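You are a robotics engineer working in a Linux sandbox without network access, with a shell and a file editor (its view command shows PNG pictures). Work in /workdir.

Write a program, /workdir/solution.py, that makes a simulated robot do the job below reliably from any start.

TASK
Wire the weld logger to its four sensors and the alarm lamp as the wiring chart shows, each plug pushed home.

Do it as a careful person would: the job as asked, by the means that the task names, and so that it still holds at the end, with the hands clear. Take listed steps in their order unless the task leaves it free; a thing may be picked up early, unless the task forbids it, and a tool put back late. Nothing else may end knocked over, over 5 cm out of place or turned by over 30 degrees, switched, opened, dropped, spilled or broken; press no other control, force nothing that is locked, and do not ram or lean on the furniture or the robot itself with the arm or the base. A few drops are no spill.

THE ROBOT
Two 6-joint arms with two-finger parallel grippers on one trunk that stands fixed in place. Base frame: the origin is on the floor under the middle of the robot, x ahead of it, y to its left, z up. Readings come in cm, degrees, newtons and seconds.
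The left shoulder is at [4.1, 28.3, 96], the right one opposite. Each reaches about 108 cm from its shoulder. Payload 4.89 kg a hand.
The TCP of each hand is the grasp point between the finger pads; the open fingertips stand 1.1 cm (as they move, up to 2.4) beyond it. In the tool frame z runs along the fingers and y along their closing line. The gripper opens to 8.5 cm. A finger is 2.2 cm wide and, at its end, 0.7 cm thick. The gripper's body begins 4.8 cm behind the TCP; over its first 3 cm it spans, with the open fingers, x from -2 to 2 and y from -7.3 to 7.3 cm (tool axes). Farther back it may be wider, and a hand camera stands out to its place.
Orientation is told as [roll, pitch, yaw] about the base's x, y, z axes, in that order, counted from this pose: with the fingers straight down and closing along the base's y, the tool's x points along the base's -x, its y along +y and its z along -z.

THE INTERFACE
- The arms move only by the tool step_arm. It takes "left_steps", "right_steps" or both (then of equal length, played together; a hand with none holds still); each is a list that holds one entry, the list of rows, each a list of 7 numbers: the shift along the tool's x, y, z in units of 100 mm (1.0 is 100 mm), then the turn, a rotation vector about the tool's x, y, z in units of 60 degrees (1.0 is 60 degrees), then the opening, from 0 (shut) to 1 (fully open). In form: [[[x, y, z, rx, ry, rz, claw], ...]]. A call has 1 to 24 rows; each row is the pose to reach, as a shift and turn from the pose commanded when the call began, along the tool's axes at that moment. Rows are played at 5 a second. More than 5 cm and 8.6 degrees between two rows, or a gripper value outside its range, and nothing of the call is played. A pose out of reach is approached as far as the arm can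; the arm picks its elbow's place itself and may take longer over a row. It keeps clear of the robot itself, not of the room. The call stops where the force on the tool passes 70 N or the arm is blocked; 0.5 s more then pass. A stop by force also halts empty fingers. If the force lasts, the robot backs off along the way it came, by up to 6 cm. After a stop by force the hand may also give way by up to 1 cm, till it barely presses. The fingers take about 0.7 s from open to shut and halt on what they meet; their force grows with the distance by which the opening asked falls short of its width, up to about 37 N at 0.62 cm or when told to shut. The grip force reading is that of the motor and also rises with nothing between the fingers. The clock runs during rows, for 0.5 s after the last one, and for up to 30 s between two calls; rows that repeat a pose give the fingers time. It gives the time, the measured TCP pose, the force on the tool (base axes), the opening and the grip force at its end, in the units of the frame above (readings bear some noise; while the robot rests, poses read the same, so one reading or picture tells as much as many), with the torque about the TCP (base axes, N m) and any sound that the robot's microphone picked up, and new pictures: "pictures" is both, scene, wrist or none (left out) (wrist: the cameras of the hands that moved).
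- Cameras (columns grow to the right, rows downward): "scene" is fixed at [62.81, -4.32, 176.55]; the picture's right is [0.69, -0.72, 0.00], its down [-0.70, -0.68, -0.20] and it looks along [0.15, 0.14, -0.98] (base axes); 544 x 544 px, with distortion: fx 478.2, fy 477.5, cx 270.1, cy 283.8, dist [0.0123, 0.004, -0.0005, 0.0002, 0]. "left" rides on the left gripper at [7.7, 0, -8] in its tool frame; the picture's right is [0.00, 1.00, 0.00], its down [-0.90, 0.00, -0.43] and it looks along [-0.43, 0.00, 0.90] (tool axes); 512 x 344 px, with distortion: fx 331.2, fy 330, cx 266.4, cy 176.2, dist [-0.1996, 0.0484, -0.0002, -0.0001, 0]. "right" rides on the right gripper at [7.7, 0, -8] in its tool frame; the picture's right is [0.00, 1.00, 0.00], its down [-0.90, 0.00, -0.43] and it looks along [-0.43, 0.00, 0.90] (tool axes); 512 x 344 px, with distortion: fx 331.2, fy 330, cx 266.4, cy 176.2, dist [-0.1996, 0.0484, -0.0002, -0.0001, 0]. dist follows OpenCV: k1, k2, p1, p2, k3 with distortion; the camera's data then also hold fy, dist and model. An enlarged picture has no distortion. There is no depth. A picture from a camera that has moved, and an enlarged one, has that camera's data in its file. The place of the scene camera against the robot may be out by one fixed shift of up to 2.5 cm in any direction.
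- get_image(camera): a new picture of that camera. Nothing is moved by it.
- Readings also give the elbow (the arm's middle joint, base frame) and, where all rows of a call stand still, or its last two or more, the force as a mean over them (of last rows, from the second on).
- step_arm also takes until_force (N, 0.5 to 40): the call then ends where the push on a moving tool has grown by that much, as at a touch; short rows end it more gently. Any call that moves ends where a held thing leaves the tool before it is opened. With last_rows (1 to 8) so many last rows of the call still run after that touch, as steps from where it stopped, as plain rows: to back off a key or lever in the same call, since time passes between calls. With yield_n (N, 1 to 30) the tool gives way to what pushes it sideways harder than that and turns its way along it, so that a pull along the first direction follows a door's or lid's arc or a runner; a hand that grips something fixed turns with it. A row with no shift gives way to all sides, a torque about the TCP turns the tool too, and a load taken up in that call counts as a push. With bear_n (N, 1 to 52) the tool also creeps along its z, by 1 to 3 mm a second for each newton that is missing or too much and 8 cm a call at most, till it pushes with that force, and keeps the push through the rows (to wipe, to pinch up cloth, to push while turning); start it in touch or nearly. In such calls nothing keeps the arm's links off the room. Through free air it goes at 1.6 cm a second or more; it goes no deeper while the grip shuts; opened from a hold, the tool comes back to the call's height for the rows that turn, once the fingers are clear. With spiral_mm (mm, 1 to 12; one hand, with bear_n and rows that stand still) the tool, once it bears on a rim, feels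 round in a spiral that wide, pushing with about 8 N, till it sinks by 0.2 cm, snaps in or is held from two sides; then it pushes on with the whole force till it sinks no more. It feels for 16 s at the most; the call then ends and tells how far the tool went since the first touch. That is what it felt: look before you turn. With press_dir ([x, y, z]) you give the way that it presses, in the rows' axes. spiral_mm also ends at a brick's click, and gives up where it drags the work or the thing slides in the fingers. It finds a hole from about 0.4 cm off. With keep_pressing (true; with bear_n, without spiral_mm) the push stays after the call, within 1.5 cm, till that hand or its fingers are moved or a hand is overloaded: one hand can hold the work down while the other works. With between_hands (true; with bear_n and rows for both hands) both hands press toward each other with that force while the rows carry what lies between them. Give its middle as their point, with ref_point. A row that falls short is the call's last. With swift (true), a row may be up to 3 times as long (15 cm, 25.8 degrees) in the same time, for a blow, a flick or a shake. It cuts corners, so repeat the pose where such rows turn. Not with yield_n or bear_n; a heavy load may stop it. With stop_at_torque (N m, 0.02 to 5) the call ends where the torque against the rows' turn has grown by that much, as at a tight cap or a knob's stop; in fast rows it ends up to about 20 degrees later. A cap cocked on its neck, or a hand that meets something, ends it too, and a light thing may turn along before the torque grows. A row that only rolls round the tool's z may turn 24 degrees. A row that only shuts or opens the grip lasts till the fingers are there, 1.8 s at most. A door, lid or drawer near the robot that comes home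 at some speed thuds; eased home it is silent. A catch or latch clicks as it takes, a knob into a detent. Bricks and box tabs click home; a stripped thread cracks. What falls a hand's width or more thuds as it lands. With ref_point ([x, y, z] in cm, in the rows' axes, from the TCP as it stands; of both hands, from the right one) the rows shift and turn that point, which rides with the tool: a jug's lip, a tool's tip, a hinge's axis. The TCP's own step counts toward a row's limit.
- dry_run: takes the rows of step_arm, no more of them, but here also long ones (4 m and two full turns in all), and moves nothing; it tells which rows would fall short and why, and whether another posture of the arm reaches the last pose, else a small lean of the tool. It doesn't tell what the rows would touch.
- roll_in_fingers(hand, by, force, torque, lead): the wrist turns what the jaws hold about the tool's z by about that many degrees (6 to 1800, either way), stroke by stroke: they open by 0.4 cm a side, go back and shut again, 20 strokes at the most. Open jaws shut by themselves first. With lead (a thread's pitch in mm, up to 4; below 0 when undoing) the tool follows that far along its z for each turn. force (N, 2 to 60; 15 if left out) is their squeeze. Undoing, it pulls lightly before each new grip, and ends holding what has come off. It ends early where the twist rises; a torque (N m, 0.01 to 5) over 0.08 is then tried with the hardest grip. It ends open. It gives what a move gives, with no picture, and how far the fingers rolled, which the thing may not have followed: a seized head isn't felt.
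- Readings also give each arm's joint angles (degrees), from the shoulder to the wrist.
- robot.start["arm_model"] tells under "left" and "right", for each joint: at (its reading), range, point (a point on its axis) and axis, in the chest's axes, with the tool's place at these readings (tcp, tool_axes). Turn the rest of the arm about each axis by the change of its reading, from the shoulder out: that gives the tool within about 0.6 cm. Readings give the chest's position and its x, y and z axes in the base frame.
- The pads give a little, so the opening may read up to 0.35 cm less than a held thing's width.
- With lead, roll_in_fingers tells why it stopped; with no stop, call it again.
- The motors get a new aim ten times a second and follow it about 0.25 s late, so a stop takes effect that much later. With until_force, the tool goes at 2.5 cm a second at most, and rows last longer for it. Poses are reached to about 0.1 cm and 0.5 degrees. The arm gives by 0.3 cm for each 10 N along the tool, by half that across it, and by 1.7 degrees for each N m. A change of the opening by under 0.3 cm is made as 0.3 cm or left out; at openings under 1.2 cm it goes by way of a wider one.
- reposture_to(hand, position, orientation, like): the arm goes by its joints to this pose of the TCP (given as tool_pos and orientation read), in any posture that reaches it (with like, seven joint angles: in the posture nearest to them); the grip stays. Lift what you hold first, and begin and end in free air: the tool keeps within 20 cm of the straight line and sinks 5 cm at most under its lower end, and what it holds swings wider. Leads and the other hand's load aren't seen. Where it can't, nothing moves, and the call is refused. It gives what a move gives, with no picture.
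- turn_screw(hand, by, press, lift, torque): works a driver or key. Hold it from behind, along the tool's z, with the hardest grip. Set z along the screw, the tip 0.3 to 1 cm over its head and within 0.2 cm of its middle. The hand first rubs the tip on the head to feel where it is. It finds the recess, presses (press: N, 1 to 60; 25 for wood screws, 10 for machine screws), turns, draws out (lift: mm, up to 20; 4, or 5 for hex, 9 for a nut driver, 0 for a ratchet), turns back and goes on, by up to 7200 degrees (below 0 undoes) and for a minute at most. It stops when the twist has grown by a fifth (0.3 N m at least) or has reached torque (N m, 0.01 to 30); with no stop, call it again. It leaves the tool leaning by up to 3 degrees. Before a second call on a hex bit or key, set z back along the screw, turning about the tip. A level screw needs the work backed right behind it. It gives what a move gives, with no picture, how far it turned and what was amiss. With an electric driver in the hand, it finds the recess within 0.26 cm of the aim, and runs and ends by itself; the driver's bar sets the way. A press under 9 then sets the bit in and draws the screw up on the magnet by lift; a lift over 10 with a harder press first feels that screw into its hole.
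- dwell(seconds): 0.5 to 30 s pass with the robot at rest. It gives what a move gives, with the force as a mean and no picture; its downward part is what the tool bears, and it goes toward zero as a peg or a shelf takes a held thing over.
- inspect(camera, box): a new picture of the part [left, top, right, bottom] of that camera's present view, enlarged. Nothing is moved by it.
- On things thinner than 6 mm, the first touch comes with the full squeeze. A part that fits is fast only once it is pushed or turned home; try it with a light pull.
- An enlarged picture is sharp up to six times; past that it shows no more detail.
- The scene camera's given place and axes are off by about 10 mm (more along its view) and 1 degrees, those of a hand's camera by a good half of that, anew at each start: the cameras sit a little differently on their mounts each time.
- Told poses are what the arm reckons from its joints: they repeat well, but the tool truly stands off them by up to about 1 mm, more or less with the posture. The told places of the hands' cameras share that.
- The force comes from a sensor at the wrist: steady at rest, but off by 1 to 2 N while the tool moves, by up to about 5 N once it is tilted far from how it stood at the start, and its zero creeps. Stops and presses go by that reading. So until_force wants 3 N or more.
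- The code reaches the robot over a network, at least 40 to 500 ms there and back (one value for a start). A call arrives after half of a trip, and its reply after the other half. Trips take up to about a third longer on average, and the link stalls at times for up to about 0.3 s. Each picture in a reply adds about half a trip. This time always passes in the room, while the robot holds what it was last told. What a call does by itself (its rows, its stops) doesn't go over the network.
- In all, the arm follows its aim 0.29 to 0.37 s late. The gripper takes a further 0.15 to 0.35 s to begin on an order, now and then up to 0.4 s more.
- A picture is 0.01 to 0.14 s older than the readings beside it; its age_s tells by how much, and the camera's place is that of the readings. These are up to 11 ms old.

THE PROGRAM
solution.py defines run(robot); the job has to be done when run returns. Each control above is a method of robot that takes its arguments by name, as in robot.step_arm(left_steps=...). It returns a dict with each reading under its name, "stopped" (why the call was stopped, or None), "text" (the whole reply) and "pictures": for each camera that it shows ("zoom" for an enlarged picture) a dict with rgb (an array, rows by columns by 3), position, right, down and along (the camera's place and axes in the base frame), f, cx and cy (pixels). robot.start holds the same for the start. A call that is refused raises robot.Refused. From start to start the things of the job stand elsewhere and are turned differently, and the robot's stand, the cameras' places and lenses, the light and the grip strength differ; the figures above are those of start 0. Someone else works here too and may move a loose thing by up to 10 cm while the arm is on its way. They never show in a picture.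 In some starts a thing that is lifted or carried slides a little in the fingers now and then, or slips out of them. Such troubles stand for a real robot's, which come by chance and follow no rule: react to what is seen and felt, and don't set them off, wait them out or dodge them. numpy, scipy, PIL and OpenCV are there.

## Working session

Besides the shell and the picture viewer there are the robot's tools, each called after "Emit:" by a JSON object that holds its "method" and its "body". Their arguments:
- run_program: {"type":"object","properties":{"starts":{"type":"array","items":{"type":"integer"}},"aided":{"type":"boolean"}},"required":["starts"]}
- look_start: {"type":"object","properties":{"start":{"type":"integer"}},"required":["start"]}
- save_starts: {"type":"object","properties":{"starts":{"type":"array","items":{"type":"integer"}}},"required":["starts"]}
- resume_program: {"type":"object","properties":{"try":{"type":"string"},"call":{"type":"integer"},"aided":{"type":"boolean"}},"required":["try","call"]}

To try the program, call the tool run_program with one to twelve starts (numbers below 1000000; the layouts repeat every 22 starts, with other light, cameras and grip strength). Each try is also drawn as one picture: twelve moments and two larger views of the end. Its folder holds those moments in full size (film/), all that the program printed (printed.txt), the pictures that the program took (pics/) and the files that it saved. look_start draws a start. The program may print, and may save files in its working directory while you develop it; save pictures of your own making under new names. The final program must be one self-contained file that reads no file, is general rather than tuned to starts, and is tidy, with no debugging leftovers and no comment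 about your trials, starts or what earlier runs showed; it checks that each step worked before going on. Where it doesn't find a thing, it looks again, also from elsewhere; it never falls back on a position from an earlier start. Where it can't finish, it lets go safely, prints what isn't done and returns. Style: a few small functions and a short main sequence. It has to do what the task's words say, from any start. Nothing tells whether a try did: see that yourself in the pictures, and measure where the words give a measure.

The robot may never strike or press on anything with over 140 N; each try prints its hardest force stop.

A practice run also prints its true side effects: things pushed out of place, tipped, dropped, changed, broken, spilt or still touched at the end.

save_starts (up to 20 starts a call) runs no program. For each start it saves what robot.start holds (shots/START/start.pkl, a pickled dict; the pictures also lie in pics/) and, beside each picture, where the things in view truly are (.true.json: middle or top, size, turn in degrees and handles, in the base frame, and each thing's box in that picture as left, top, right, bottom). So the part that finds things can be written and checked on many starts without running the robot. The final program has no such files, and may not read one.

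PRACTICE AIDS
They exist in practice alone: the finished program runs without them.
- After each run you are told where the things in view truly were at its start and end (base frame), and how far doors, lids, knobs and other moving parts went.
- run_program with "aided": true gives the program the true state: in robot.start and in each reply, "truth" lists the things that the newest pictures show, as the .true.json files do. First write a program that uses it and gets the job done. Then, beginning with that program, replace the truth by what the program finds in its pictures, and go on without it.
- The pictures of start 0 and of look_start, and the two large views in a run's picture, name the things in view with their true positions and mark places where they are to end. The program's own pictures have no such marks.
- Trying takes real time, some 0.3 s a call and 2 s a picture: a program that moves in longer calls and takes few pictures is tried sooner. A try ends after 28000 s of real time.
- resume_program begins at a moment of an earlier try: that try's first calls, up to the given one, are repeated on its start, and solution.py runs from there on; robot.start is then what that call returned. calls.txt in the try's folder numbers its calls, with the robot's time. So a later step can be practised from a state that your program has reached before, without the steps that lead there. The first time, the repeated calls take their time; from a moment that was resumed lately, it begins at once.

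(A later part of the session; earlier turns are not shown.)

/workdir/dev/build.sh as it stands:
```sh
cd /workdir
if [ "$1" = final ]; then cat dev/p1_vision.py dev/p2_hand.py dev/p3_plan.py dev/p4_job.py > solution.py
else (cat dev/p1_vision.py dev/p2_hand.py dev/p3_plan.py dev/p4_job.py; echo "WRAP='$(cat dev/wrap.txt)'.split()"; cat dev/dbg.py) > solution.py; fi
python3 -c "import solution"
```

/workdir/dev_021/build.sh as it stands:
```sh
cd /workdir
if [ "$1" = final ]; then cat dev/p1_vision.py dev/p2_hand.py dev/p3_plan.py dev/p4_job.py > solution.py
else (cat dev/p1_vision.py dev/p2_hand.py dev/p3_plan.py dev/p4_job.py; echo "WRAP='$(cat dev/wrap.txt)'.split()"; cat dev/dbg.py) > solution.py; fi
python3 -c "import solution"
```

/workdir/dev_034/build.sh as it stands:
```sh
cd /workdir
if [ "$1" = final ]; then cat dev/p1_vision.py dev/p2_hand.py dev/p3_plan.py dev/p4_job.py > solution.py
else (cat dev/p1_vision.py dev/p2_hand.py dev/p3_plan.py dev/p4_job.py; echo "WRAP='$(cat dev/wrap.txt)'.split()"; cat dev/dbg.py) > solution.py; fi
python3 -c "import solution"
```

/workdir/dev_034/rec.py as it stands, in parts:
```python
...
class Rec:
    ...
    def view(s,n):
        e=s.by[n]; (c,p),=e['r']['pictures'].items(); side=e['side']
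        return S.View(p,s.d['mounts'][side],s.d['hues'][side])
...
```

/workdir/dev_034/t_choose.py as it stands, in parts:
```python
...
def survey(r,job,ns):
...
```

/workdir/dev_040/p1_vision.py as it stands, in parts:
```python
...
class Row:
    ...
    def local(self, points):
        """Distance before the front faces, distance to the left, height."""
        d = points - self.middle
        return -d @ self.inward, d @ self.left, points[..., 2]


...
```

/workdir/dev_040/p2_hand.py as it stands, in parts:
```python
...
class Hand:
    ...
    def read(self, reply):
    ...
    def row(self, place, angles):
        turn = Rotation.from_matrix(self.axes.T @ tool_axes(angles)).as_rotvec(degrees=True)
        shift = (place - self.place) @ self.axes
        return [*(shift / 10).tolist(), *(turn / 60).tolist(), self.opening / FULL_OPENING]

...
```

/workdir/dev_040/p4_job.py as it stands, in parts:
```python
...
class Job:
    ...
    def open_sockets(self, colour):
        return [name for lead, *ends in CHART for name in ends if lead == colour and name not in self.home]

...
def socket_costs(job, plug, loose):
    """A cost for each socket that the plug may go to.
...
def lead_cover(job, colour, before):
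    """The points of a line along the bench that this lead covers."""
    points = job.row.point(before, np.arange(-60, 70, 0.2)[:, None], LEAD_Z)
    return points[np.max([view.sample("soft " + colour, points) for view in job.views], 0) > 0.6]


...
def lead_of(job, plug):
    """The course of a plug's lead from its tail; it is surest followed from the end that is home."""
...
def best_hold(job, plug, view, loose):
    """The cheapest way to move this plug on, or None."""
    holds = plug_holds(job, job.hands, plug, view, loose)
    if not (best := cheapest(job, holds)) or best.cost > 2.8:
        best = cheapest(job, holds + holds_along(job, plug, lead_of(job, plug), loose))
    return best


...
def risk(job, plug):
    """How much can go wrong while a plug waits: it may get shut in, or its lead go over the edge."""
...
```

```bash
cd /workdir && ls runs/041_start265/film && python3 - <<'E'
from PIL import Image, ImageDraw
d='runs/041_start265/pics/'
names=['032_right','050_right','069_right','072_right','080_zoom','088_right']
W=Image.new('RGB',(512*3,344*2))
for i,n in enumerate(names):
    im=Image.open(d+n+'.png').convert('RGB').resize((512,344)); ImageDraw.Draw(im).text((5,5),n,fill='red'); W.paste(im,(512*(i%3),344*(i//3)))
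W.save('v/a265.png')
E
```

```text
00_0s.png
01_26s.png
02_87s.png
03_118s.png
04_156s.png
05_204s.png
06_285s.png
07_354s.png
08_447s.png
09_558s.png
10_734s.png
11_885s.png
```

View /workdir/v/a265.png

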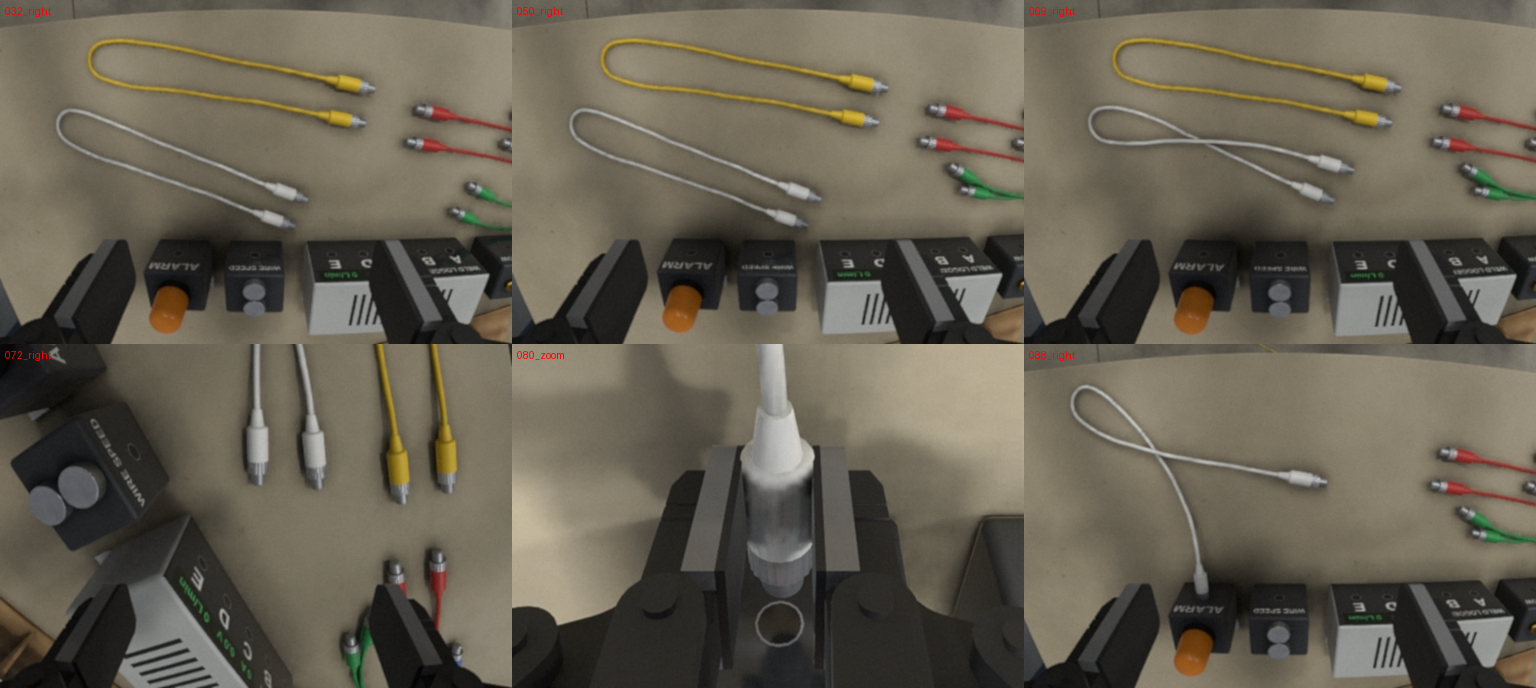

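```bash
cd /workdir && ls dev && cat dev/show.py | head -60 && cat dev/sum.py && ls runs | cut -d_ -f1 | uniq -c | tr '\n' ' '
```

```text
base.py
build.sh
cal0.py
cal1.py
cam.py
col0.py
col1.py
dbg.py
ed.py
ex1.py
ex2.py
ex3.py
ex4.py
ex5.py
ex6.py
ex7.py
ex8.py
ex9.py
kin.py
mont.py
p1_vision.py
p2_hand.py
p3_plan.py
p4_job.py
rec.py
res.sh
resume.py
show.py
sum.py
t_cal2.py
t_cal3.py
t_cal4.py
t_cal5.py
t_cal6.py
t_choose.py
t_comp.py
t_det.py
t_drag.py
t_edge.py
t_end.py
t_end2.py
t_first.py
t_force.py
t_grip.py
t_hand.py
t_hand2.py
t_hand3.py
t_hold.py
t_lat.py
t_lat2.py
t_plan.py
t_rank.py
t_seat.py
t_trace.py
t_x.py
t_zoom.py
wrap.txt
import sys,pickle,cv2; sys.path.insert(0,'/workdir/dev')
from mont import mont
d=pickle.load(open(f'/workdir/runs/{sys.argv[1]}/rec.pkl','rb')); ims=[]
def add(e):
    for c,p in (e['r'].get('pictures') or {}).items():
        im=p['rgb'][...,::-1].copy()
        if im.shape[0]>346: im=cv2.resize(im,None,fx=346/im.shape[0],fy=346/im.shape[0],interpolation=cv2.INTER_AREA)
        cv2.putText(im,f"{e['n']} {e['fn']} {c}",(4,14),0,.5,(0,255,255),1); ims.append(im)
pics=[e for e in d['rec'] if e['r'].get('pictures')]
for a in sys.argv[2:]:
    if '-' in a:
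        lo,hi=map(int,a.split('-'))
        for e in pics:
            if lo<=e['n']<=hi: add(e)
    elif a.isdigit(): add([e for e in pics if e['n']<=int(a)][-1])
    else:
        for e in pics:
            if a in (e['fn'],e['call']): add(e)
mont(ims[:12],3 if len(ims)!=4 else 2,'/workdir/v/a.png')
import sys,re
args=[a for a in sys.argv[1:] if a[0]!='-']; full='-f' in sys.argv
for run in args:
    print('=====',run)
    L=open(f'/workdir/runs/{run}/log.txt').read().splitlines(); out=[]; seats=[]; last=''
    for i,l in enumerate(L):
        n=re.match(r'\s*\[(\d+)',l); n=n[1] if n else ''
        if 'survey:' in l:
            ps=re.findall(r'(\w)\(([-\d.]+),([-\d.]+),[\d.]+,([-\d]+),([\d.]+)\)',l)
            if full: out.append(f'\n[{n}] '+' '.join(f'{c}{float(x):.0f},{float(y):.0f}'+(f'?{s[1:]}' if float(s)<.3 else '') for c,x,y,a,s in ps))
            continue
        m=re.search(r'(choose|look_at_plug|look_at_lead): Hold\((\w+) (\w) (\w+) \[\s*(\S+)\s+([^\s\]]+)\s*\] sc(\S+) ang\[\s*(\S+)\s+(\S+)\s+([^\s\]]+)\s*\] w(\S+) s(\S+) z\S+ -> (.*) c(\S+)\)',l)
        if m:
            t=f"{m[2]} {m[3]} {m[4][0]}{float(m[5]):.0f},{float(m[6]):.0f}"+(f" ln{m[10]}" if m[2]=='side' and float(m[10]) else '')+(f" s{m[12]}" if m[2]=='side' and abs(float(m[12])+.7)>.3 else '')+(f" >{m[13][:4]}" if m[13]!='None' else '')+f" c{m[14]}"+(f" sc{m[7]}" if float(m[7])<.6 else '')
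            if m[1]=='choose': last=t
            if m[1]!='choose' or m[2]=='fish': out.append(f'\n{n} {t}')
            continue
        if re.search(r'look_at_(plug|lead): None',l): out.append(f'\n{n} {last} NOTSEEN'); continue
        m=re.search(r'outline tip \[\s*(\S+)\s+(\S+)\s+([^\s\]]+)\s*\] rise (\S+) sc (\S+)',l)
        if m:
            if float(m[3])==0 and float(m[4])==0: seats.append(f'{float(m[1]):.2f}/{float(m[2]):.2f}/{m[5][1:]}')
            elif abs(float(m[3]))>.25 or abs(float(m[4]))>4 or float(m[5])<.55: out.append(f' fit({float(m[1]):.1f},{float(m[3]):.1f},r{float(m[4]):.0f},{m[5][1:]})')
            continue
        if 'look_at_seats' in l: out.append(f'\n{n} SEATS '+' '.join(seats)+' OUT:'+l.split(':')[1]); seats=[]; continue
        if 'stop=' in l:
            fn=l.split()[1]; 
            if 'heard' in l and 'snap' not in l: out.append(f' [{n} {fn} '+re.search(r"heard: ([^']*)",l)[1]+']')
            if 'snap' in l: out.append(' snap'+('' if fn in('plug_in','press_again') else f'[{n} {fn}]'))
            elif 'left the tool' in l: out.append(f' [{n} {fn} LOST]')
            elif 'stop= ' not in l and fn not in ('take','lay_down','is_fast'): out.append(f' [{n} {fn} '+('F' if 'force on' in l else l.split('stop=')[1][:40])+']')
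            continue
        if 'take: None' in l: out.append(' MISS'+re.sub(r' z .*','',L[i+1]).replace('   width ','')); continue
        if 'free_spot' in l: out.append(' to'+re.sub(r'\s+',' ',l.split(':')[1])[:-5]); continue
        if 'is_fast' in l: out.append(' fast:'+l.split(': ')[1][0]); continue
        if 'plug_in: False' in l: out.append(' NOTIN'); continue
        if 'press_again:' in l: out.append(' pressed')
    print(''.join(out))
      1 002       1 004       6 005       1 006       1 007       2 008       1 009       1 010       2 011       1 012       1 013       3 014       1 015       1 016       1 017       6 018       6 019       6 020      12 021       1 022       1 023       1 024      12 025       1 026      12 027      12 028       1 029       1 030      12 031      12 032      12 033      12 034      10 035       1 036       1 037       1 038      12 039      11 040      11 041 
```

```bash
cd /workdir && for f in t_choose.py t_rank.py t_edge.py t_first.py rec.py base.py resume.py res.sh; do echo "--- $f"; cat dev/$f; done; nproc; df -h /workdir | tail -1
```

```text
--- t_choose.py
from rec import *
import time
def survey(r,job,ns):
    job.views=[r.view(n) for n in ns]; shown={}
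    for v in job.views:
        for p in S.loose_plugs(job,v):
            p=p._replace(score=p.score-abs((p.centre-v.origin)@job.row.left)/300); shown[p.score]=p,v
    out=[]
    for c,_,_ in S.CHART:
        out+=S.distinct(p for p,_ in shown.values() if p.colour==c)[:len(job.open_sockets(c))]
    return [shown[p.score] for p in out]
if __name__=='__main__':
  ims=[]
  allh=set(S.SOCKETS)
  for run,ns,home in (('014_start33',(25,26),()),('014_start33',(151,152),allh-{'B','D','CURRENT','VOLTAGE'}),('014_start40',(25,26),()),('014_start40',(124,125),('C','A','CURRENT','VOLTAGE','WIRE SPEED')),('014_start40',(178,179),allh-{'ALARM','GAS FLOW'}),('015_start4',(15,16),('CURRENT','WIRE SPEED'))):
    r=Rec(run); ns=[n for n in range(ns[0]-3,ns[1]+1) if r.by[n]['r'].get('pictures') and r.by[n]['fn']=='survey'][-2:]
    job=r.job(home); s=survey(r,job,ns); loose=[p for p,_ in s]; print(run,ns); t=time.time()
    holds=[S.best_hold(job,p,v,loose) for p,v in s]+[S.hold_on_lost(job,n,loose) for n,c in job.home.items() if len(job.open_sockets(c))==1 and (len(home)>4 or c=='yellow') and c in('white','green','yellow')]
    for h in filter(None,holds):
        if h.cost>2.5 or S.risk(job,h.plug)>4: print('  ',S._fmt(h),'risk %.1f'%S.risk(job,h.plug), S.free_spot(job,h) if not h.target else '')
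    print('  =>',S._fmt(S.choose(job,s)),round(time.time()-t,1))
    ims+=[draw(v,*[np.vstack([h.lead,h.lead[-1]+np.linspace(0,1,8)[:,None]*S.free_spot(job,h)]) for h in holds if h and h.lead is not None]) for v in job.views if 'start40' in run and home]
  mont(ims,2,'/workdir/v/a.png')
--- t_rank.py
from t_choose import *
run=sys.argv[1]; r=Rec(run)
for a in sys.argv[2:]:
    n,home=a.split(':'); n=int(n); home=[h for h in S.SOCKETS if h in home.split(',') or (len(h)>1 and h[:2] in home.split(','))]
    ns=[]
    while r.by[n]['fn']=='survey':
        if r.by[n]['r'].get('pictures'): ns.insert(0,n)
        n-=1
    job=r.job(home); s=survey(r,job,ns); loose=[p for p,_ in s]; print(run,ns,home)
    for p,v in s:
        h=S.best_hold(job,p,v,loose)
        if h:
            sc=S.socket_costs(job,p,loose); ho=min(sc.values()) if h.target else 0
            print('  ',S._fmt(h),'risk %.1f'%S.risk(job,h.plug),{k[:2]:round(v,1) for k,v in sc.items()},'U %.1f'%(h.cost+ho-S.risk(job,h.plug)))
    print('  =>',S._fmt(S.choose(job,s)))
--- t_edge.py
import pickle,sys,cv2,numpy as np,time
sys.path.insert(0,'/workdir/dev'); sys.path.insert(0,'/workdir')
from solution import *
import solution as S
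from mont import mont
def rim(station, radius, low, high):
    a = np.radians(np.linspace(low, high, 7))
    return np.c_[np.full(7, station), radius * np.sin(a), radius * np.cos(a)]
def flank(s0,r0,s1,r1): return np.linspace((s0,r0,0),(s1,r1,0),7)
P=dict(tail=(-2.8,.31),boot=(.33,.42),shoulder=(-1.5,.75),barrel=(.73,.73),nut=(.93,.73),front=(1.9,.76),tip=(2.7,.45))
def feats(P):
    return dict(tail=rim(*P['tail'],80,130),boot=flank(-2.7,P['boot'][0],-2.1,P['boot'][1]),shoulder=rim(*P['shoulder'],85,125),barrel=flank(-1.2,P['barrel'][0],.8,P['barrel'][1]),
      nut=rim(*P['nut'],5,65),front=rim(*P['front'],5,75),tip=rim(*P['tip'],5,75))
def lines(P,keys=None):
    f=feats(P); L=np.array([f[k] for k in keys or f]); return np.concatenate([L,L*(1,-1,1)])
def outline_score(view,centres,axes,L,blur):
    across = unit(np.cross(view.origin - centres, axes))
    frames = np.stack([axes, across, np.cross(axes, across)], 1)
    px = view.project(centres[:,None,None] + L @ frames[:,None])
    n = unit(np.gradient(px,axis=2))[...,::-1]*(1,-1)*blur
    im=cv2.GaussianBlur(np.log(view.picture['rgb']+np.float32(15)),(0,0),blur*.7)
    a,b=(cv2.remap(im,(px+k*n).reshape(len(px),-1,2).astype(np.float32),None,cv2.INTER_LINEAR,borderMode=cv2.BORDER_REPLICATE) for k in(-1,1))
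    return np.sqrt(np.linalg.norm(a-b,axis=2)).mean(1)
DATA=[]
for run in ('008_start0','008_start4'):
    d=pickle.load(open(f'/workdir/runs/{run}/rec.pkl','rb')); row=Row(*d['row'])
    for i,e in enumerate(d['rec']):
        if e['call']=='inspect':
            v=View(e['r']['pictures']['zoom'],np.zeros(6)); side=e['side']
            full=d['rec'][i-1]['r']['pictures'][side]; vf=View(full,d['mounts'][side])
            v.origin=vf.origin; v.axes=vf.axes
            name=min(SOCKETS,key=lambda n:abs(row.socket(n)[1]-v.origin[1]))
            c=row.socket(name)-(NOSE+3)*row.inward
            DATA.append((v,c,row,np.array(full['along'])-np.array(e['r']['pictures']['zoom']['along']),vf))
def fit(v,c,row,L):
    ray=unit(c-v.origin); perp=np.cross(ray,row.left); B=np.array([perp,ray,row.left])
    pose=np.zeros(4); spans=np.array([1.2,1.2,.15,18])
    for cnt,blur in (((25,9,3,9),.07),((7,7,5,7),.04),((7,7,5,7),.025),((5,5,5,5),.025)):
        g=pose+grid(*(np.linspace(-s,s,n) for s,n in zip(spans,cnt)))
        sc=outline_score(v,c+g[:,:3]@B,heading(row.yaw,g[:,3]),L,blur*v.focal[0]/12)
        pose=g[sc.argmax()]; spans=spans*3/(np.array(cnt)-1)
    return c+pose[:3]@B,pose[3],sc.max()
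if __name__=='__main__':
    for it in range(3):
        fits=[]; t=time.time()
        for v,c,row,da,vf in DATA:
            f=fit(v,c,row,lines(P)); fits.append(f)
            if it in(0,2): print((f[0]+TIP*heading(row.yaw,f[1])-c-TIP*row.inward).round(2),(f[0]-c).round(2),round(f[1],1),round(f[2],3),da.round(3))
        print(time.time()-t)
        # recentre the fits on the nominal mean, then tune each feature
        mc=np.mean([f[0]-D[1] for f,D in zip(fits,DATA)],0)*(1,0,1); mr=np.mean([f[1] for f in fits])
        for k in P:
            best=max((np.mean([outline_score(D[0],(f[0]-mc)[None],heading(D[2].yaw,[f[1]-mr]),lines({**P,k:q},[k]),.025*D[0].focal[0]/12) for f,D in zip(fits,DATA)]),q) for q in [(P[k][0]+a*(.25 if k in('boot','barrel') else 1),P[k][1]+b) for a in np.arange(-.12,.121,.03) for b in np.arange(-.03,.031,.01)])
            P[k]=tuple(np.round(best[1],3)); print(k,P[k],round(best[0],3),end='; ')
        print()
--- t_first.py
import sys,glob,pickle,re,numpy as np
rows=[]
for f in sorted(sum((glob.glob(f'/workdir/runs/{p}*/log.txt') for p in sys.argv[1:]),[])):
    run=f.split('/')[3]; L=open(f).read().splitlines()
    for i,l in enumerate(L):
        m=re.search(r'\[(\d+) t\d+\] take: Hold\(side (\w) (\w+) .* s(\S+) z(\S+) -> (.*) c',l)
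        if not m or m[6]=='None': continue
        j=next((k for k in range(i+1,len(L)) if 'survey:' in L[k] or 'look_at_seats' in L[k] or 'plug_in:' in L[k]),len(L)); T=L[i+1:j]
        k=[n for n,x in enumerate(T) if 'outline tip' in x]
        if not k: continue
        q=re.search(r'outline tip \[\s*(\S+)\s+(\S+)\s+([^\s\]]+)\s*\] rise (\S+) sc (\S+)',T[k[0]]); v=[float(x) for x in q.groups()]
        nxt=T[k[0]+1] if k[0]+1<len(T) else ''
        res='snap' if 'snap' in nxt else 'miss' if 'plug_in' in nxt else 'none'
        corr=abs(v[2])>.25 or abs(v[3])>4 or np.linalg.norm(v[:3])>.7
        rows.append((float(m[4]),v,res,corr,m[3],run,int(m[1])))
for lo,hi in ((-9,-1.4),(-1.4,-1),(-1,-.5),(-.5,9)):
    B=[r for r in rows if lo<=r[0]<hi]; print('s',lo,hi,len(B),'score pct',np.percentile([r[1][4] for r in B],[1,10,50]).round(2),'uncorr miss',sum(r[2]!='snap' and not r[3] for r in B),'/',sum(not r[3] for r in B),'corr miss',sum(r[2]!='snap' and r[3] for r in B),'/',sum(r[3] for r in B))
for r in rows:
    if r[2]!='snap' or (r[3] and (r[1][4]<.63 or abs(r[1][2])>.4 or abs(r[1][3])>10)): print(r[0],r[1],r[2],'CORR'*int(r[3]),r[4],r[5],r[6]+2)
--- rec.py
import sys,pickle,cv2,numpy as np
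sys.path.insert(0,'/workdir'); sys.path.insert(0,'/workdir/dev')
from mont import mont
import solution as S
class Rec:
    def __init__(s,run):
        s.d=d=pickle.load(open(f'/workdir/runs/{run}/rec.pkl','rb')); s.row=S.Row(*d['row']); s.by={e['n']:e for e in d['rec']}
    def view(s,n):
        e=s.by[n]; (c,p),=e['r']['pictures'].items(); side=e['side']
        return S.View(p,s.d['mounts'][side],s.d['hues'][side])
    def job(s,home=()):
        j=S.Job(type('R',(),dict(start=s.d['start']))); j.row=s.row
        for h in j.hands: h.mount=s.d['mounts'][h.side]; h.bench_hue=s.d['hues'][h.side]
        j.home={n:c for c,*e in S.CHART for n in e if n in home}
        return j
def draw(view,*sets):
    im=view.picture['rgb'][...,::-1].copy()
    for k,pts in enumerate(sets):
        for q in view.project(np.reshape(pts,(-1,3))): cv2.circle(im,tuple(map(int,np.round(q))),1,[(255,0,255),(0,255,255),(255,255,0),(0,0,0),(0,128,255)][k%5],-1)
    return im
--- base.py
import numpy as np, cv2, pickle, time
from scipy.spatial.transform import Rotation as Rot
R0 = np.diag([-1., 1., -1.])
def rpy(r=0,p=0,y=0): return Rot.from_euler('xyz',[r,p,y],degrees=True).as_matrix()@R0
class Arm:
    def __init__(s, robot, side):
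        s.r=robot; s.side=side; s.read(robot.start); s.claw=1.0
    def read(s, rep):
        s.rep=rep
        s.p=np.array(rep[s.side+'_tool_pos'],float); s.R=rpy(*rep[s.side+'_orientation'])
        s.f=np.array(rep[s.side+'_force']); s.w=rep[s.side+'_width']
    def rows(s,p,R,claw,step=4.0,ang=8.0,hold=0):
        d=s.R.T@(np.array(p,float)-s.p); rv=Rot.from_matrix(s.R.T@R).as_rotvec(degrees=True)
        n=int(max(1,np.ceil(np.linalg.norm(d)/step),np.ceil(np.linalg.norm(rv)/ang)))
        return [[*(d*k/n/10),*(rv*k/n/60),claw] for k in list(range(1,n+1))+[n]*hold]
    def go(s,p=None,R=None,claw=None,step=4.0,ang=8.0,hold=0,**kw):
        if p is None: p=s.p
        if R is None: R=s.R
        if claw is not None: s.claw=claw
        while True:
            rows=s.rows(p,R,s.claw,step,ang,hold)
            k=dict(kw) if len(rows)<=24 else {a:b for a,b in kw.items() if a!='pictures'}
            rep=s.r.step_arm(**{s.side+'_steps':[[list(map(float,x)) for x in rows[:24]]]},**k)
            s.read(rep)
            if len(rows)<=24 or rep['stopped']: return rep
LOG=[]
def keep(name,obj):
    pickle.dump(obj,open(name+'.pkl','wb'))
--- resume.py

def restore(robot, run, home=()):
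    d = pickle.load(open(f'/workdir/runs/{run}/rec.pkl', 'rb'))
    for k in ('arm_model', 'chest position', 'pictures'): robot.start[k] = d['start'][k]
    job = Job(robot); job.row = Row(*d['row'])
    for h in job.hands:
        h.mount = d['mounts'][h.side]; h.bench_hue = d['hues'][h.side]
        h.first_pose = Hand(type('R', (), dict(start=d['start'])), h.side).first_pose
    job.home = {n: c for c, *e in CHART for n in e if n in home}
    return job
--- res.sh
# usage: res.sh RUN "home names comma separated" "python statements"
cd /workdir; sh dev/build.sh; cat dev/resume.py >> solution.py
cat >> solution.py <<F
def _run(robot):
    job = restore(robot, '$1', '$2'.split(','))
    $3
F
python3 -c "import solution"
2
/dev/vda        252G   12G   70G  15% /
```

```bash
cd /workdir && sh dev/build.sh && cat > dev/t_sweep.py <<'E'
from rec import *
import re,glob
def gaps(job):
    out={}
    G=np.arange(0.8,27,0.5)
    for c,_,_ in S.CHART:
        for g in G:
            pts=S.lead_cover(job,c,S.BENCH_DEPTH-g)
            if len(pts): out[c]=(g,job.row.local(pts)[1].mean()); break
        else: out[c]=(np.nan,np.nan)
    return out
res=[]
for f in sorted(sum((glob.glob(f'/workdir/runs/{p}*/log.txt') for p in sys.argv[1:]),[])):
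    run=f.split('/')[3]; r=Rec(run); L=open(f).read().splitlines()
    steps=[]; home={}; cur=None
    for l in L:
        m=re.match(r'\[(\d+) t\d+\] survey',l)
        if m:
            n=int(m[1]); ns=[]
            while r.by[n]['fn']=='survey':
                if r.by[n]['r'].get('pictures'): ns.insert(0,n)
                n-=1
            if len(set(home.values()))==5 and (not steps or len(set(steps[-1]['home'].values()))==5): break
            job=r.job(); job.views=[r.view(k) for k in ns[:4]]
            cur=dict(n=int(m[1]),home=dict(home),g=gaps(job),act=None); steps.append(cur)
        m=re.search(r'take: Hold\((\w+) (\w) (\w+) \[\s*(\S+)\s+([^\s\]]+)\s*\].* -> (.*) c',l)
        if m: cur['act']=(m[1],m[3],float(m[4]),float(m[5]),m[6])
        if 'plug_in: True' in l: home[cur['act'][4]]=cur['act'][1]
    for a,b in zip(steps,steps[1:]):
        if not a['act']: continue
        for c in a['g']:
            if c in a['home'].values() or c==a['act'][1]: continue
            res.append((run,a['n'],c,a['g'][c],b['g'][c],a['act'],a['g'][a['act'][1]]))
pickle.dump(res,open('/workdir/v/sweep_%s.pkl'%sys.argv[1],'wb'))
E
cd dev && (python3 t_sweep.py 027 028 031 & python3 t_sweep.py 032 033 039; wait); python3 - <<'E'
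import pickle
R=pickle.load(open('/workdir/v/sweep_027.pkl','rb'))+pickle.load(open('/workdir/v/sweep_032.pkl','rb'))
print(len(R))
for r in R:
    if r[4][0]<r[3][0]-1.4: print(r[0],r[1],r[2],'gap %.1f@%.0f -> %.1f@%.0f'%(*r[3],*r[4]),r[5],'own %.1f@%.0f'%r[6])
E
```

```text
bash: 10398 Killed                     python3 t_sweep.py 032 033 039
bash: 10397 Killed                     python3 t_sweep.py 027 028 031
Traceback (most recent call last):
  File "<stdin>", line 2, in <module>
FileNotFoundError: [Errno 2] No such file or directory: '/workdir/v/sweep_027.pkl'
```

```bash
cd /workdir/dev && free -g | head -2; sed -i 's/^    run=f.split(.\/.)\[3\]; r=Rec(run);/    r=job=None; import gc; gc.collect(); run=f.split("\/")[3]; r=Rec(run);/' t_sweep.py && ls -la ../runs/039_start222/rec.pkl && timeout 560 python3 t_sweep.py 032 033 039; echo rc $?
```

```text
               total        used        free      shared  buff/cache   available
Mem:               3           0           3           0           0           3
-rw-r--r-- 1 agent agent 42165002 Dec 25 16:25 ../runs/039_start222/rec.pkl
rc 137bash: 10427 Killed                     timeout 560 python3 t_sweep.py 032 033 039
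```

```bash
cd /workdir/dev && sed -i 's/job=r.job(); /S.JOBS.clear(); job=r.job(); /' t_sweep.py && (timeout 560 python3 t_sweep.py 027 028 031 & timeout 560 python3 t_sweep.py 032 033 039; wait); python3 - <<'E'
import pickle
R=pickle.load(open('/workdir/v/sweep_027.pkl','rb'))+pickle.load(open('/workdir/v/sweep_032.pkl','rb'))
print(len(R))
for r in R:
    if r[4][0]<r[3][0]-1.4: print(r[0],r[1],r[2],'gap %.1f@%.0f -> %.1f@%.0f'%(*r[3],*r[4]),r[5],'own %.1f@%.0f'%r[6])
E
```

```text
1283
027_start112 54 blue gap 9.3@26 -> 5.8@28 ('lead8', 'green', 78.5, 9.9, 'None') own 2.8@37
027_start113 97 green gap 12.3@16 -> 7.8@21 ('side', 'blue', 72.0, 2.5, 'VOLTAGE') own 13.3@7
027_start115 126 blue gap 8.8@7 -> 4.3@34 ('side', 'red', 66.1, 16.7, 'B') own 5.3@41
027_start118 166 red gap 11.8@18 -> 10.3@3 ('side', 'green', 67.9, 1.9, 'GAS FLOW') own 6.8@-2
028_start125 54 blue gap 5.8@36 -> 0.8@30 ('side', 'red', 78.3, -10.6, 'CURRENT') own 15.8@4
028_start131 26 white gap 5.3@-11 -> 3.8@4 ('side', 'red', 66.3, -0.8, 'CURRENT') own 0.8@21
028_start133 63 yellow gap 2.8@-33 -> 1.3@-33 ('side', 'white', 78.1, -15.4, 'ALARM') own 7.8@-27
028_start136 54 yellow gap 5.8@-16 -> 3.8@-15 ('side', 'white', 83.1, -20.0, 'ALARM') own 4.8@-14
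028_start136 82 yellow gap 6.3@-14 -> 4.8@-9 ('side', 'white', 79.7, -29.5, 'C') own 5.8@-12
031_start137 85 blue gap 9.3@9 -> 4.8@34 ('side', 'red', 65.8, 17.0, 'B') own 7.3@16
031_start139 68 white gap 5.8@-4 -> 1.3@-3 ('side', 'yellow', 63.7, -14.9, 'WIRE SPEED') own 0.8@-30
031_start142 155 blue gap 11.3@39 -> 8.3@39 ('side', 'green', 70.8, 7.8, 'A') own 7.3@34
031_start143 104 yellow gap 4.8@-41 -> 1.3@-40 ('side', 'white', 76.7, -25.8, 'C') own 8.3@25
032_start151 101 green gap 17.3@21 -> 15.8@17 ('side', 'red', 73.4, 4.7, 'B') own 13.8@38
032_start153 152 white gap 12.8@17 -> 7.3@14 ('side', 'blue', 71.0, 14.3, 'D') own 9.8@45
032_start154 130 blue gap 10.8@20 -> 8.8@20 ('end', 'red', 72.2, 1.2, 'None') own 6.8@32
032_start157 57 white gap 12.3@19 -> 10.8@11 ('end', 'green', 81.9, 10.1, 'None') own 19.8@16
032_start157 116 green gap 11.3@13 -> 9.8@14 ('side', 'blue', 71.9, 2.6, 'VOLTAGE') own 13.3@23
033_start173 127 green gap 17.3@20 -> 15.8@16 ('side', 'red', 72.8, 4.6, 'B') own 14.3@17
033_start176 194 blue gap 10.3@20 -> 7.8@35 ('lead3', 'red', 72.7, 0.1, 'None') own 5.8@32
039_start225 117 blue gap 8.8@8 -> 0.8@5 ('side', 'red', 65.9, 16.9, 'B') own 7.3@34
```

```bash
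cd /workdir/dev && cat > t_rank2.py <<'E'
from t_choose import *
import re
def state(run,n):
    home={}; act=None
    for l in open(f'/workdir/runs/{run}/log.txt'):
        m=re.match(r'\[(\d+) t\d+\] survey',l)
        if m and int(m[1])>=n: return int(m[1]),home
        m=re.search(r'take: Hold\((\w+) (\w) (\w+) \[\s*(\S+)\s+([^\s\]]+)\s*\].* -> (.*) c',l)
        if m: act=m
        if 'plug_in: True' in l: home[act[6]]=act[3]
def setup(r,run,n):
    n,home=state(run,n); ns=[]
    while r.by[n]['fn']=='survey':
        if r.by[n]['r'].get('pictures'): ns.insert(0,n)
        n-=1
    S.JOBS.clear(); job=r.job(home); s=survey(r,job,ns); return job,s,ns
if __name__=='__main__':
  for a in sys.argv[1:]:
    run,n=a.split(':'); r=Rec(run); job,s,ns=setup(r,run,int(n)); loose=[p for p,_ in s]; print(run,ns,list(job.home))
    rows=[]
    for p,v in s:
        h=S.best_hold(job,p,v,loose)
        if h:
            sc=S.socket_costs(job,p,loose); ho=min(sc.values()) if h.target else 0
            rows.append((h.cost+ho-S.risk(job,h.plug),f"{'end' if h.widths[0]>3 else 'side' if h.widths[0]>1 else 'lead'} {p.colour} b{job.row.local(p.centre)[0]:.0f} l{job.row.local(p.centre)[1]:.0f} ->{h.target} c{h.cost:.1f} hung{ho:.1f} risk{S.risk(job,p):.1f} free{len(job.open_sockets(p.colour))-1}"))
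    for u,t in sorted(rows)[:6]: print('   %.1f'%u,t)
E
python3 t_rank2.py 028_start125:54 028_start133:63 031_start143:104 039_start225:117 027_start115:126 031_start137:85 039_start243:50 039_start243:20
```

```text
028_start125 [53, 54] ['WIRE SPEED']
   -2.8 side red b8 l4 ->CURRENT c0.0 hung0.0 risk2.8 free1
   -2.2 side white b8 l-7 ->ALARM c0.3 hung0.0 risk2.5 free1
   -2.1 side blue b15 l12 ->VOLTAGE c0.1 hung0.6 risk2.7 free1
   -1.9 side blue b19 l11 ->VOLTAGE c0.0 hung0.6 risk2.5 free1
   -1.6 side red b12 l4 ->CURRENT c0.0 hung0.0 risk1.6 free1
   -1.6 side white b12 l-7 ->ALARM c0.0 hung0.0 risk1.6 free1
028_start133 [62, 63] []
   -2.6 side white b8 l-16 ->ALARM c0.0 hung0.0 risk2.6 free1
   -1.8 side white b11 l-11 ->ALARM c0.0 hung0.0 risk1.8 free1
   -1.3 side red b14 l3 ->CURRENT c0.0 hung0.0 risk1.3 free1
   -1.0 side yellow b20 l-7 ->WIRE SPEED c0.0 hung3.5 risk4.5 free1
   -0.7 lead green b1 l8 ->None c8.0 hung0.0 risk8.7 free1
   -0.7 side red b18 l4 ->CURRENT c0.0 hung0.0 risk0.7 free1
031_start143 [103, 104] ['GAS FLOW', 'A', 'CURRENT', 'VOLTAGE', 'ALARM']
   -1.0 side white b14 l-11 ->C c0.2 hung0.0 risk1.2 free0
   -0.3 side yellow b19 l-15 ->WIRE SPEED c1.2 hung1.0 risk2.5 free1
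   0.1 side blue b14 l14 ->D c1.0 hung0.2 risk1.2 free0
   0.5 side red b19 l27 ->B c1.2 hung0.0 risk0.8 free0
   3.3 lead yellow b16 l-15 ->None c5.8 hung0.0 risk2.5 free1
039_start225 [116, 117] ['CURRENT', 'ALARM', 'C', 'WIRE SPEED', 'E']
   -0.6 side red b20 l16 ->B c0.5 hung0.0 risk1.0 free0
   1.6 side green b6 l19 ->GAS FLOW c2.5 hung4.4 risk5.3 free1
   1.7 side green b10 l17 ->A c0.0 hung3.6 risk1.9 free1
   2.4 end blue b19 l8 ->None c3.2 hung0.0 risk0.8 free1
   2.6 end blue b17 l8 ->None c3.2 hung0.0 risk0.6 free1
027_start115 [125, 126] ['CURRENT', 'ALARM', 'C', 'WIRE SPEED', 'E']
   -0.4 side red b20 l16 ->B c0.5 hung0.0 risk1.0 free0
   1.7 side green b10 l17 ->A c0.0 hung3.6 risk1.9 free1
   1.9 side green b6 l19 ->GAS FLOW c2.7 hung4.4 risk5.2 free1
   2.4 end blue b19 l8 ->None c3.2 hung0.0 risk0.8 free1
   2.6 end blue b17 l8 ->None c3.2 hung0.0 risk0.6 free1
031_start137 [84, 85] ['CURRENT', 'ALARM', 'E']
   -1.0 side red b20 l16 ->B c0.1 hung0.0 risk1.1 free0
   -0.7 end green b6 l19 ->None c4.5 hung0.0 risk5.2 free1
   -0.6 side yellow b17 l2 ->WIRE SPEED c0.0 hung0.0 risk0.6 free0
   1.8 side green b10 l17 ->A c0.2 hung3.7 risk2.1 free1
   2.7 side white b16 l-17 ->C c3.4 hung0.0 risk0.8 free0
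   4.5 end blue b18 l8 ->None c5.3 hung0.0 risk0.8 free1
039_start243 [53, 54] []
   -3.1 side white b7 l-14 ->ALARM c0.3 hung0.0 risk3.4 free1
   -1.6 side white b12 l-13 ->ALARM c0.0 hung0.0 risk1.6 free1
   -1.3 side red b14 l3 ->CURRENT c0.0 hung0.0 risk1.3 free1
   -0.7 lead green b1 l8 ->None c8.1 hung0.0 risk8.8 free1
   -0.7 side red b18 l4 ->CURRENT c0.0 hung0.0 risk0.7 free1
   -0.4 side yellow b20 l-7 ->WIRE SPEED c0.0 hung4.1 risk4.5 free1
039_start243 [25, 26] []
   -5.0 end green b4 l11 ->None c3.3 hung0.0 risk8.3 free1
   -4.7 end white b4 l-15 ->None c3.5 hung0.0 risk8.3 free1
   -3.3 side white b7 l-14 ->ALARM c0.2 hung0.0 risk3.4 free1
   -1.3 side red b14 l3 ->CURRENT c0.0 hung0.0 risk1.3 free1
   -0.7 side red b18 l4 ->CURRENT c0.0 hung0.0 risk0.7 free1
   0.1 side blue b14 l17 ->VOLTAGE c1.3 hung0.1 risk1.2 free1
```

```bash
cd /workdir && python3 dev/sum.py 039_start225 | cut -c1-120 | head -20; python3 dev/show.py 039_start225 116-117 130-136
```

```text
===== 039_start225

28 side l r62,18 ln7. >CURR c1.0 snap
43 end l g83,20 c4.0 to [-7.58 -2.3
56 side r w75,-13 >ALAR c0.0 snap
72 side r y64,-0 >E c0.0 snap
87 side r w77,-13 >C c0.0 snap
104 side r y76,2 >WIRE c0.0 snap
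120 side r r66,17 s-0.1 >B c0.4 snap
137 side l b59,6 >D c0.2 snap
153 side l g80,20 ln13. >GAS  c2.3 snap
169 side l g74,14 >A c0.0 snap
186 end l b72,-7 c3.4 to [-3.93 1.2
201 side l b69,-7 >VOLT c0.1 snap
226 SEATS 0.19/-0.02/.56 0.20/0.02/.56 0.18/-0.01/.50 0.19/0.03/.59 0.22/0.04/.50 0.19/0.04/.58 0.19/0.09/.55 0.22/0.07/
322 SEATS 0.18/-0.01/.57 0.17/0.00/.56 0.22/-0.01/.49 0.21/-0.01/.59 0.23/0.01/.51 0.20/0.01/.59 0.21/0.04/.54 0.21/0.05
```

View /workdir/v/a.png

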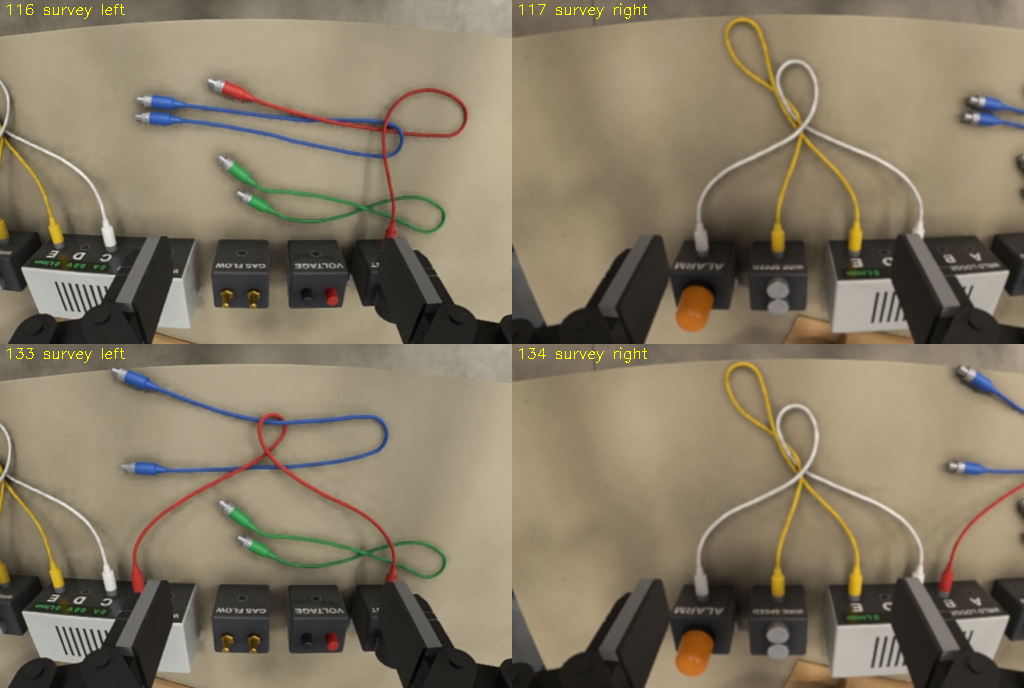

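```bash
cd /workdir/dev && cat > t_expo.py <<'E'
from t_rank2 import *
import glob,time
for f in sorted(sum((glob.glob(f'/workdir/runs/{p}*/log.txt') for p in sys.argv[1:]),[])):
    run=f.split('/')[3]; r=Rec(run); job,s,ns=setup(r,run,0); out=[]; t=time.time()
    for c,_,_ in S.CHART:
        a=next((g for g in np.arange(.8,27,.5) if len(S.lead_cover(job,c,S.BENCH_DEPTH-g))),99)
        b=[S.BENCH_DEPTH-job.row.local(np.vstack([p.centre,S.lead_of(job,p)]))[0].max() for p,_ in s if p.colour==c]
        out.append(f'{c[0]} {a:4.1f}|'+','.join('%4.1f'%x for x in b))
    print(run[4:],'  '.join(out),'%.1fs'%(time.time()-t))
E
python3 t_expo.py 032 033 039
```

```text
start145 g 19.8|20.5,22.7  r  0.8| 0.3, 0.3  b  3.8| 3.8, 3.8  w  6.3|18.0,18.0  y  8.8| 9.0, 8.9 1.3s
start149 g 11.8|11.5,11.5  r  2.8| 3.4, 5.2  b  4.3| 4.8, 5.9  w  2.8|11.2,12.3  y  6.8| 7.4, 7.7 1.4s
start150 g 19.3|19.4,20.1  r  6.3| 6.3, 6.3  b 10.8|10.5,10.6  w  4.8|19.0,19.0  y  1.8| 1.6, 1.6 1.4s
start151 g 18.8|18.5,18.5  r 16.3|16.8,20.6  b  8.3| 8.3, 8.3  w  6.8|20.2,20.3  y  0.8| 0.3, 0.3 1.3s
start152 g 21.8|21.3,21.3  r  0.8| 0.3, 0.3  b  8.8| 8.6, 8.6  w  7.3|16.8,16.8  y  7.8| 7.8, 7.8 1.4s
start153 g 18.8|19.3,19.8  r  0.8| 0.3, 0.3  b 10.8|11.1,14.9  w  5.3|18.6,18.6  y  5.3| 7.3, 5.7 1.3s
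start154 g 13.8|13.7,13.7  r  7.8| 7.8, 7.8  b 10.3|10.9,13.0  w  8.3|21.3,20.9  y  5.8| 5.6, 5.7 1.5s
start155 g 20.3|20.7,21.9  r  9.8|10.5,12.6  b  9.8|10.4,13.5  w  7.8|10.4,10.4  y  2.8| 2.8, 2.8 1.4s
start156 g  2.3| 2.0, 2.1  r  0.8| 0.3, 0.3  b  9.3| 9.3, 9.3  w  2.8|21.9,22.1  y  2.8| 3.1, 3.1 1.4s
start157 g 19.8|22.3,20.4  r  0.8| 0.3, 3.1  b 13.3|13.5,13.5  w  5.3|18.8,19.1  y  0.8| 0.3, 0.3 1.3s
start158 g 19.8|20.0,20.0  r  3.3| 3.8, 3.8  b 13.8|14.4,17.1  w  3.3|16.2,20.2  y  5.8| 6.3,11.2 1.5s
start160 g  9.3| 9.2, 9.2  r 12.8|12.8,12.8  b  0.8| 0.3, 0.3  w  6.3| 7.7, 7.7  y  0.8| 0.5, 0.3 1.2s
start161 g  8.3| 8.3, 8.3  r  0.8| 0.8, 0.7  b  1.8| 1.9, 2.0  w  2.8|17.5,17.5  y  0.8| 0.3, 0.3 1.5s
start164 g  8.3| 8.3, 8.3  r  5.8| 6.4, 6.4  b 11.3|11.1,11.1  w  3.3|18.4,21.9  y  0.8| 0.3, 0.3 1.4s
start165 g 14.3|14.5,16.0  r  0.8| 0.3, 0.3  b  0.8| 0.3, 0.5  w  2.8|13.1,13.1  y  5.3| 5.2, 5.2 1.1s
start169 g 19.3|19.0,19.0  r 15.8|16.3,16.3  b  5.8| 5.6, 5.6  w  4.3|18.5,16.1  y  4.8| 5.2, 9.0 1.4s
start170 g 19.8|20.3,20.9  r  2.8| 2.6, 2.6  b  0.8| 0.8, 0.8  w  4.3|18.8,21.0  y  0.8| 0.3, 0.3 1.2s
start172 g 18.8|19.4,20.1  r  6.3| 6.3, 6.3  b 10.8|10.5,10.5  w  4.8|19.0,19.0  y  1.8| 1.6, 1.6 1.4s
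start173 g 18.8|18.5,18.5  r 16.3|20.5,16.8  b  8.3| 8.3, 8.3  w  6.8|20.2,20.2  y  0.8| 0.3, 0.3 1.3s
start174 g 21.3|21.3,21.3  r  0.8| 0.3, 0.4  b  8.8| 8.5, 8.5  w  7.3|16.9,16.9  y  7.8| 7.9, 7.9 1.4s
start175 g 18.8|19.2,19.7  r  0.8| 0.3, 0.3  b 10.3|11.1,14.9  w  5.3|18.6,18.6  y  5.3| 5.7, 7.3 1.4s
start176 g 13.8|13.7,13.7  r  7.8| 7.8, 7.8  b 10.3|13.0,10.9  w  8.3|20.9,21.4  y  5.8| 5.7, 5.6 1.5s
start177 g 20.3|20.7,21.9  r  9.8|10.5,12.6  b  9.8|10.3,13.5  w  7.8|10.4,10.4  y  2.8| 2.8, 2.9 1.4s
start180 g 19.8|20.0,20.0  r  3.3| 3.8, 3.8  b 13.8|14.4,17.2  w  3.3|16.1,20.2  y  5.8|11.2, 6.3 1.4s
start222 g  1.8| 2.0, 2.0  r  0.8| 0.3, 0.3  b  9.3| 9.3, 9.3  w  2.8|22.1,22.0  y  2.8| 3.2, 3.2 1.4s
start223 g 19.8|22.3,20.3  r  0.8| 0.3, 0.4  b 13.3|13.5,13.5  w  5.3|18.8,19.1  y  0.8| 0.3, 0.4 1.3s
start224 g 19.8|19.9,19.9  r  3.3| 3.8, 3.8  b 13.8|17.2,14.3  w  3.3|20.3,16.1  y  5.8| 6.3,11.3 1.4s
start225 g 21.8|23.3,22.1  r  3.3| 7.0, 3.9  b  8.8| 9.5,11.6  w  2.8|17.3,19.4  y  4.3| 4.1, 4.1 1.4s
start226 g  9.3| 9.1, 9.0  r 12.8|12.6,12.6  b  0.8| 0.3, 0.4  w  6.3| 7.8, 7.7  y  0.8| 0.3, 0.6 1.2s
start227 g  8.3| 8.3, 8.3  r  0.8| 0.8, 0.8  b  1.8| 1.9, 2.0  w  2.8|17.5,17.5  y  0.8| 0.3, 0.3 1.5s
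start228 g 19.3|19.1,19.1  r 10.8|11.0,11.4  b  7.8| 7.7, 7.7  w  4.3|17.7,20.7  y  0.8| 0.3, 0.3 1.4s
start229 g  6.8| 9.6, 6.7  r  2.8| 3.4, 6.6  b  4.3| 4.2, 4.1  w  2.8| 6.4, 6.4  y  1.3| 1.2, 1.2 1.5s
start230 g  8.3| 8.4, 8.4  r  5.8| 6.5, 6.5  b 11.3|11.2,11.2  w  3.3|18.4,21.8  y  0.8| 0.3, 0.3 1.4s
start231 g 14.3|14.5,15.9  r  0.8| 0.3, 0.3  b  0.8| 0.3, 0.4  w  3.3|13.2,13.1  y  5.3| 5.3, 5.2 1.2s
start232 g 19.3|18.8,18.8  r  0.8| 0.6, 0.6  b  1.8| 1.6, 1.6  w  3.8|17.7,20.9  y  6.8| 6.9, 6.9 1.5s
start243 g 20.3|20.8,21.8  r  9.8|10.5,12.6  b  9.8|10.4,13.5  w  7.8|10.4,10.4  y  2.8| 2.8, 2.8 1.5s
```

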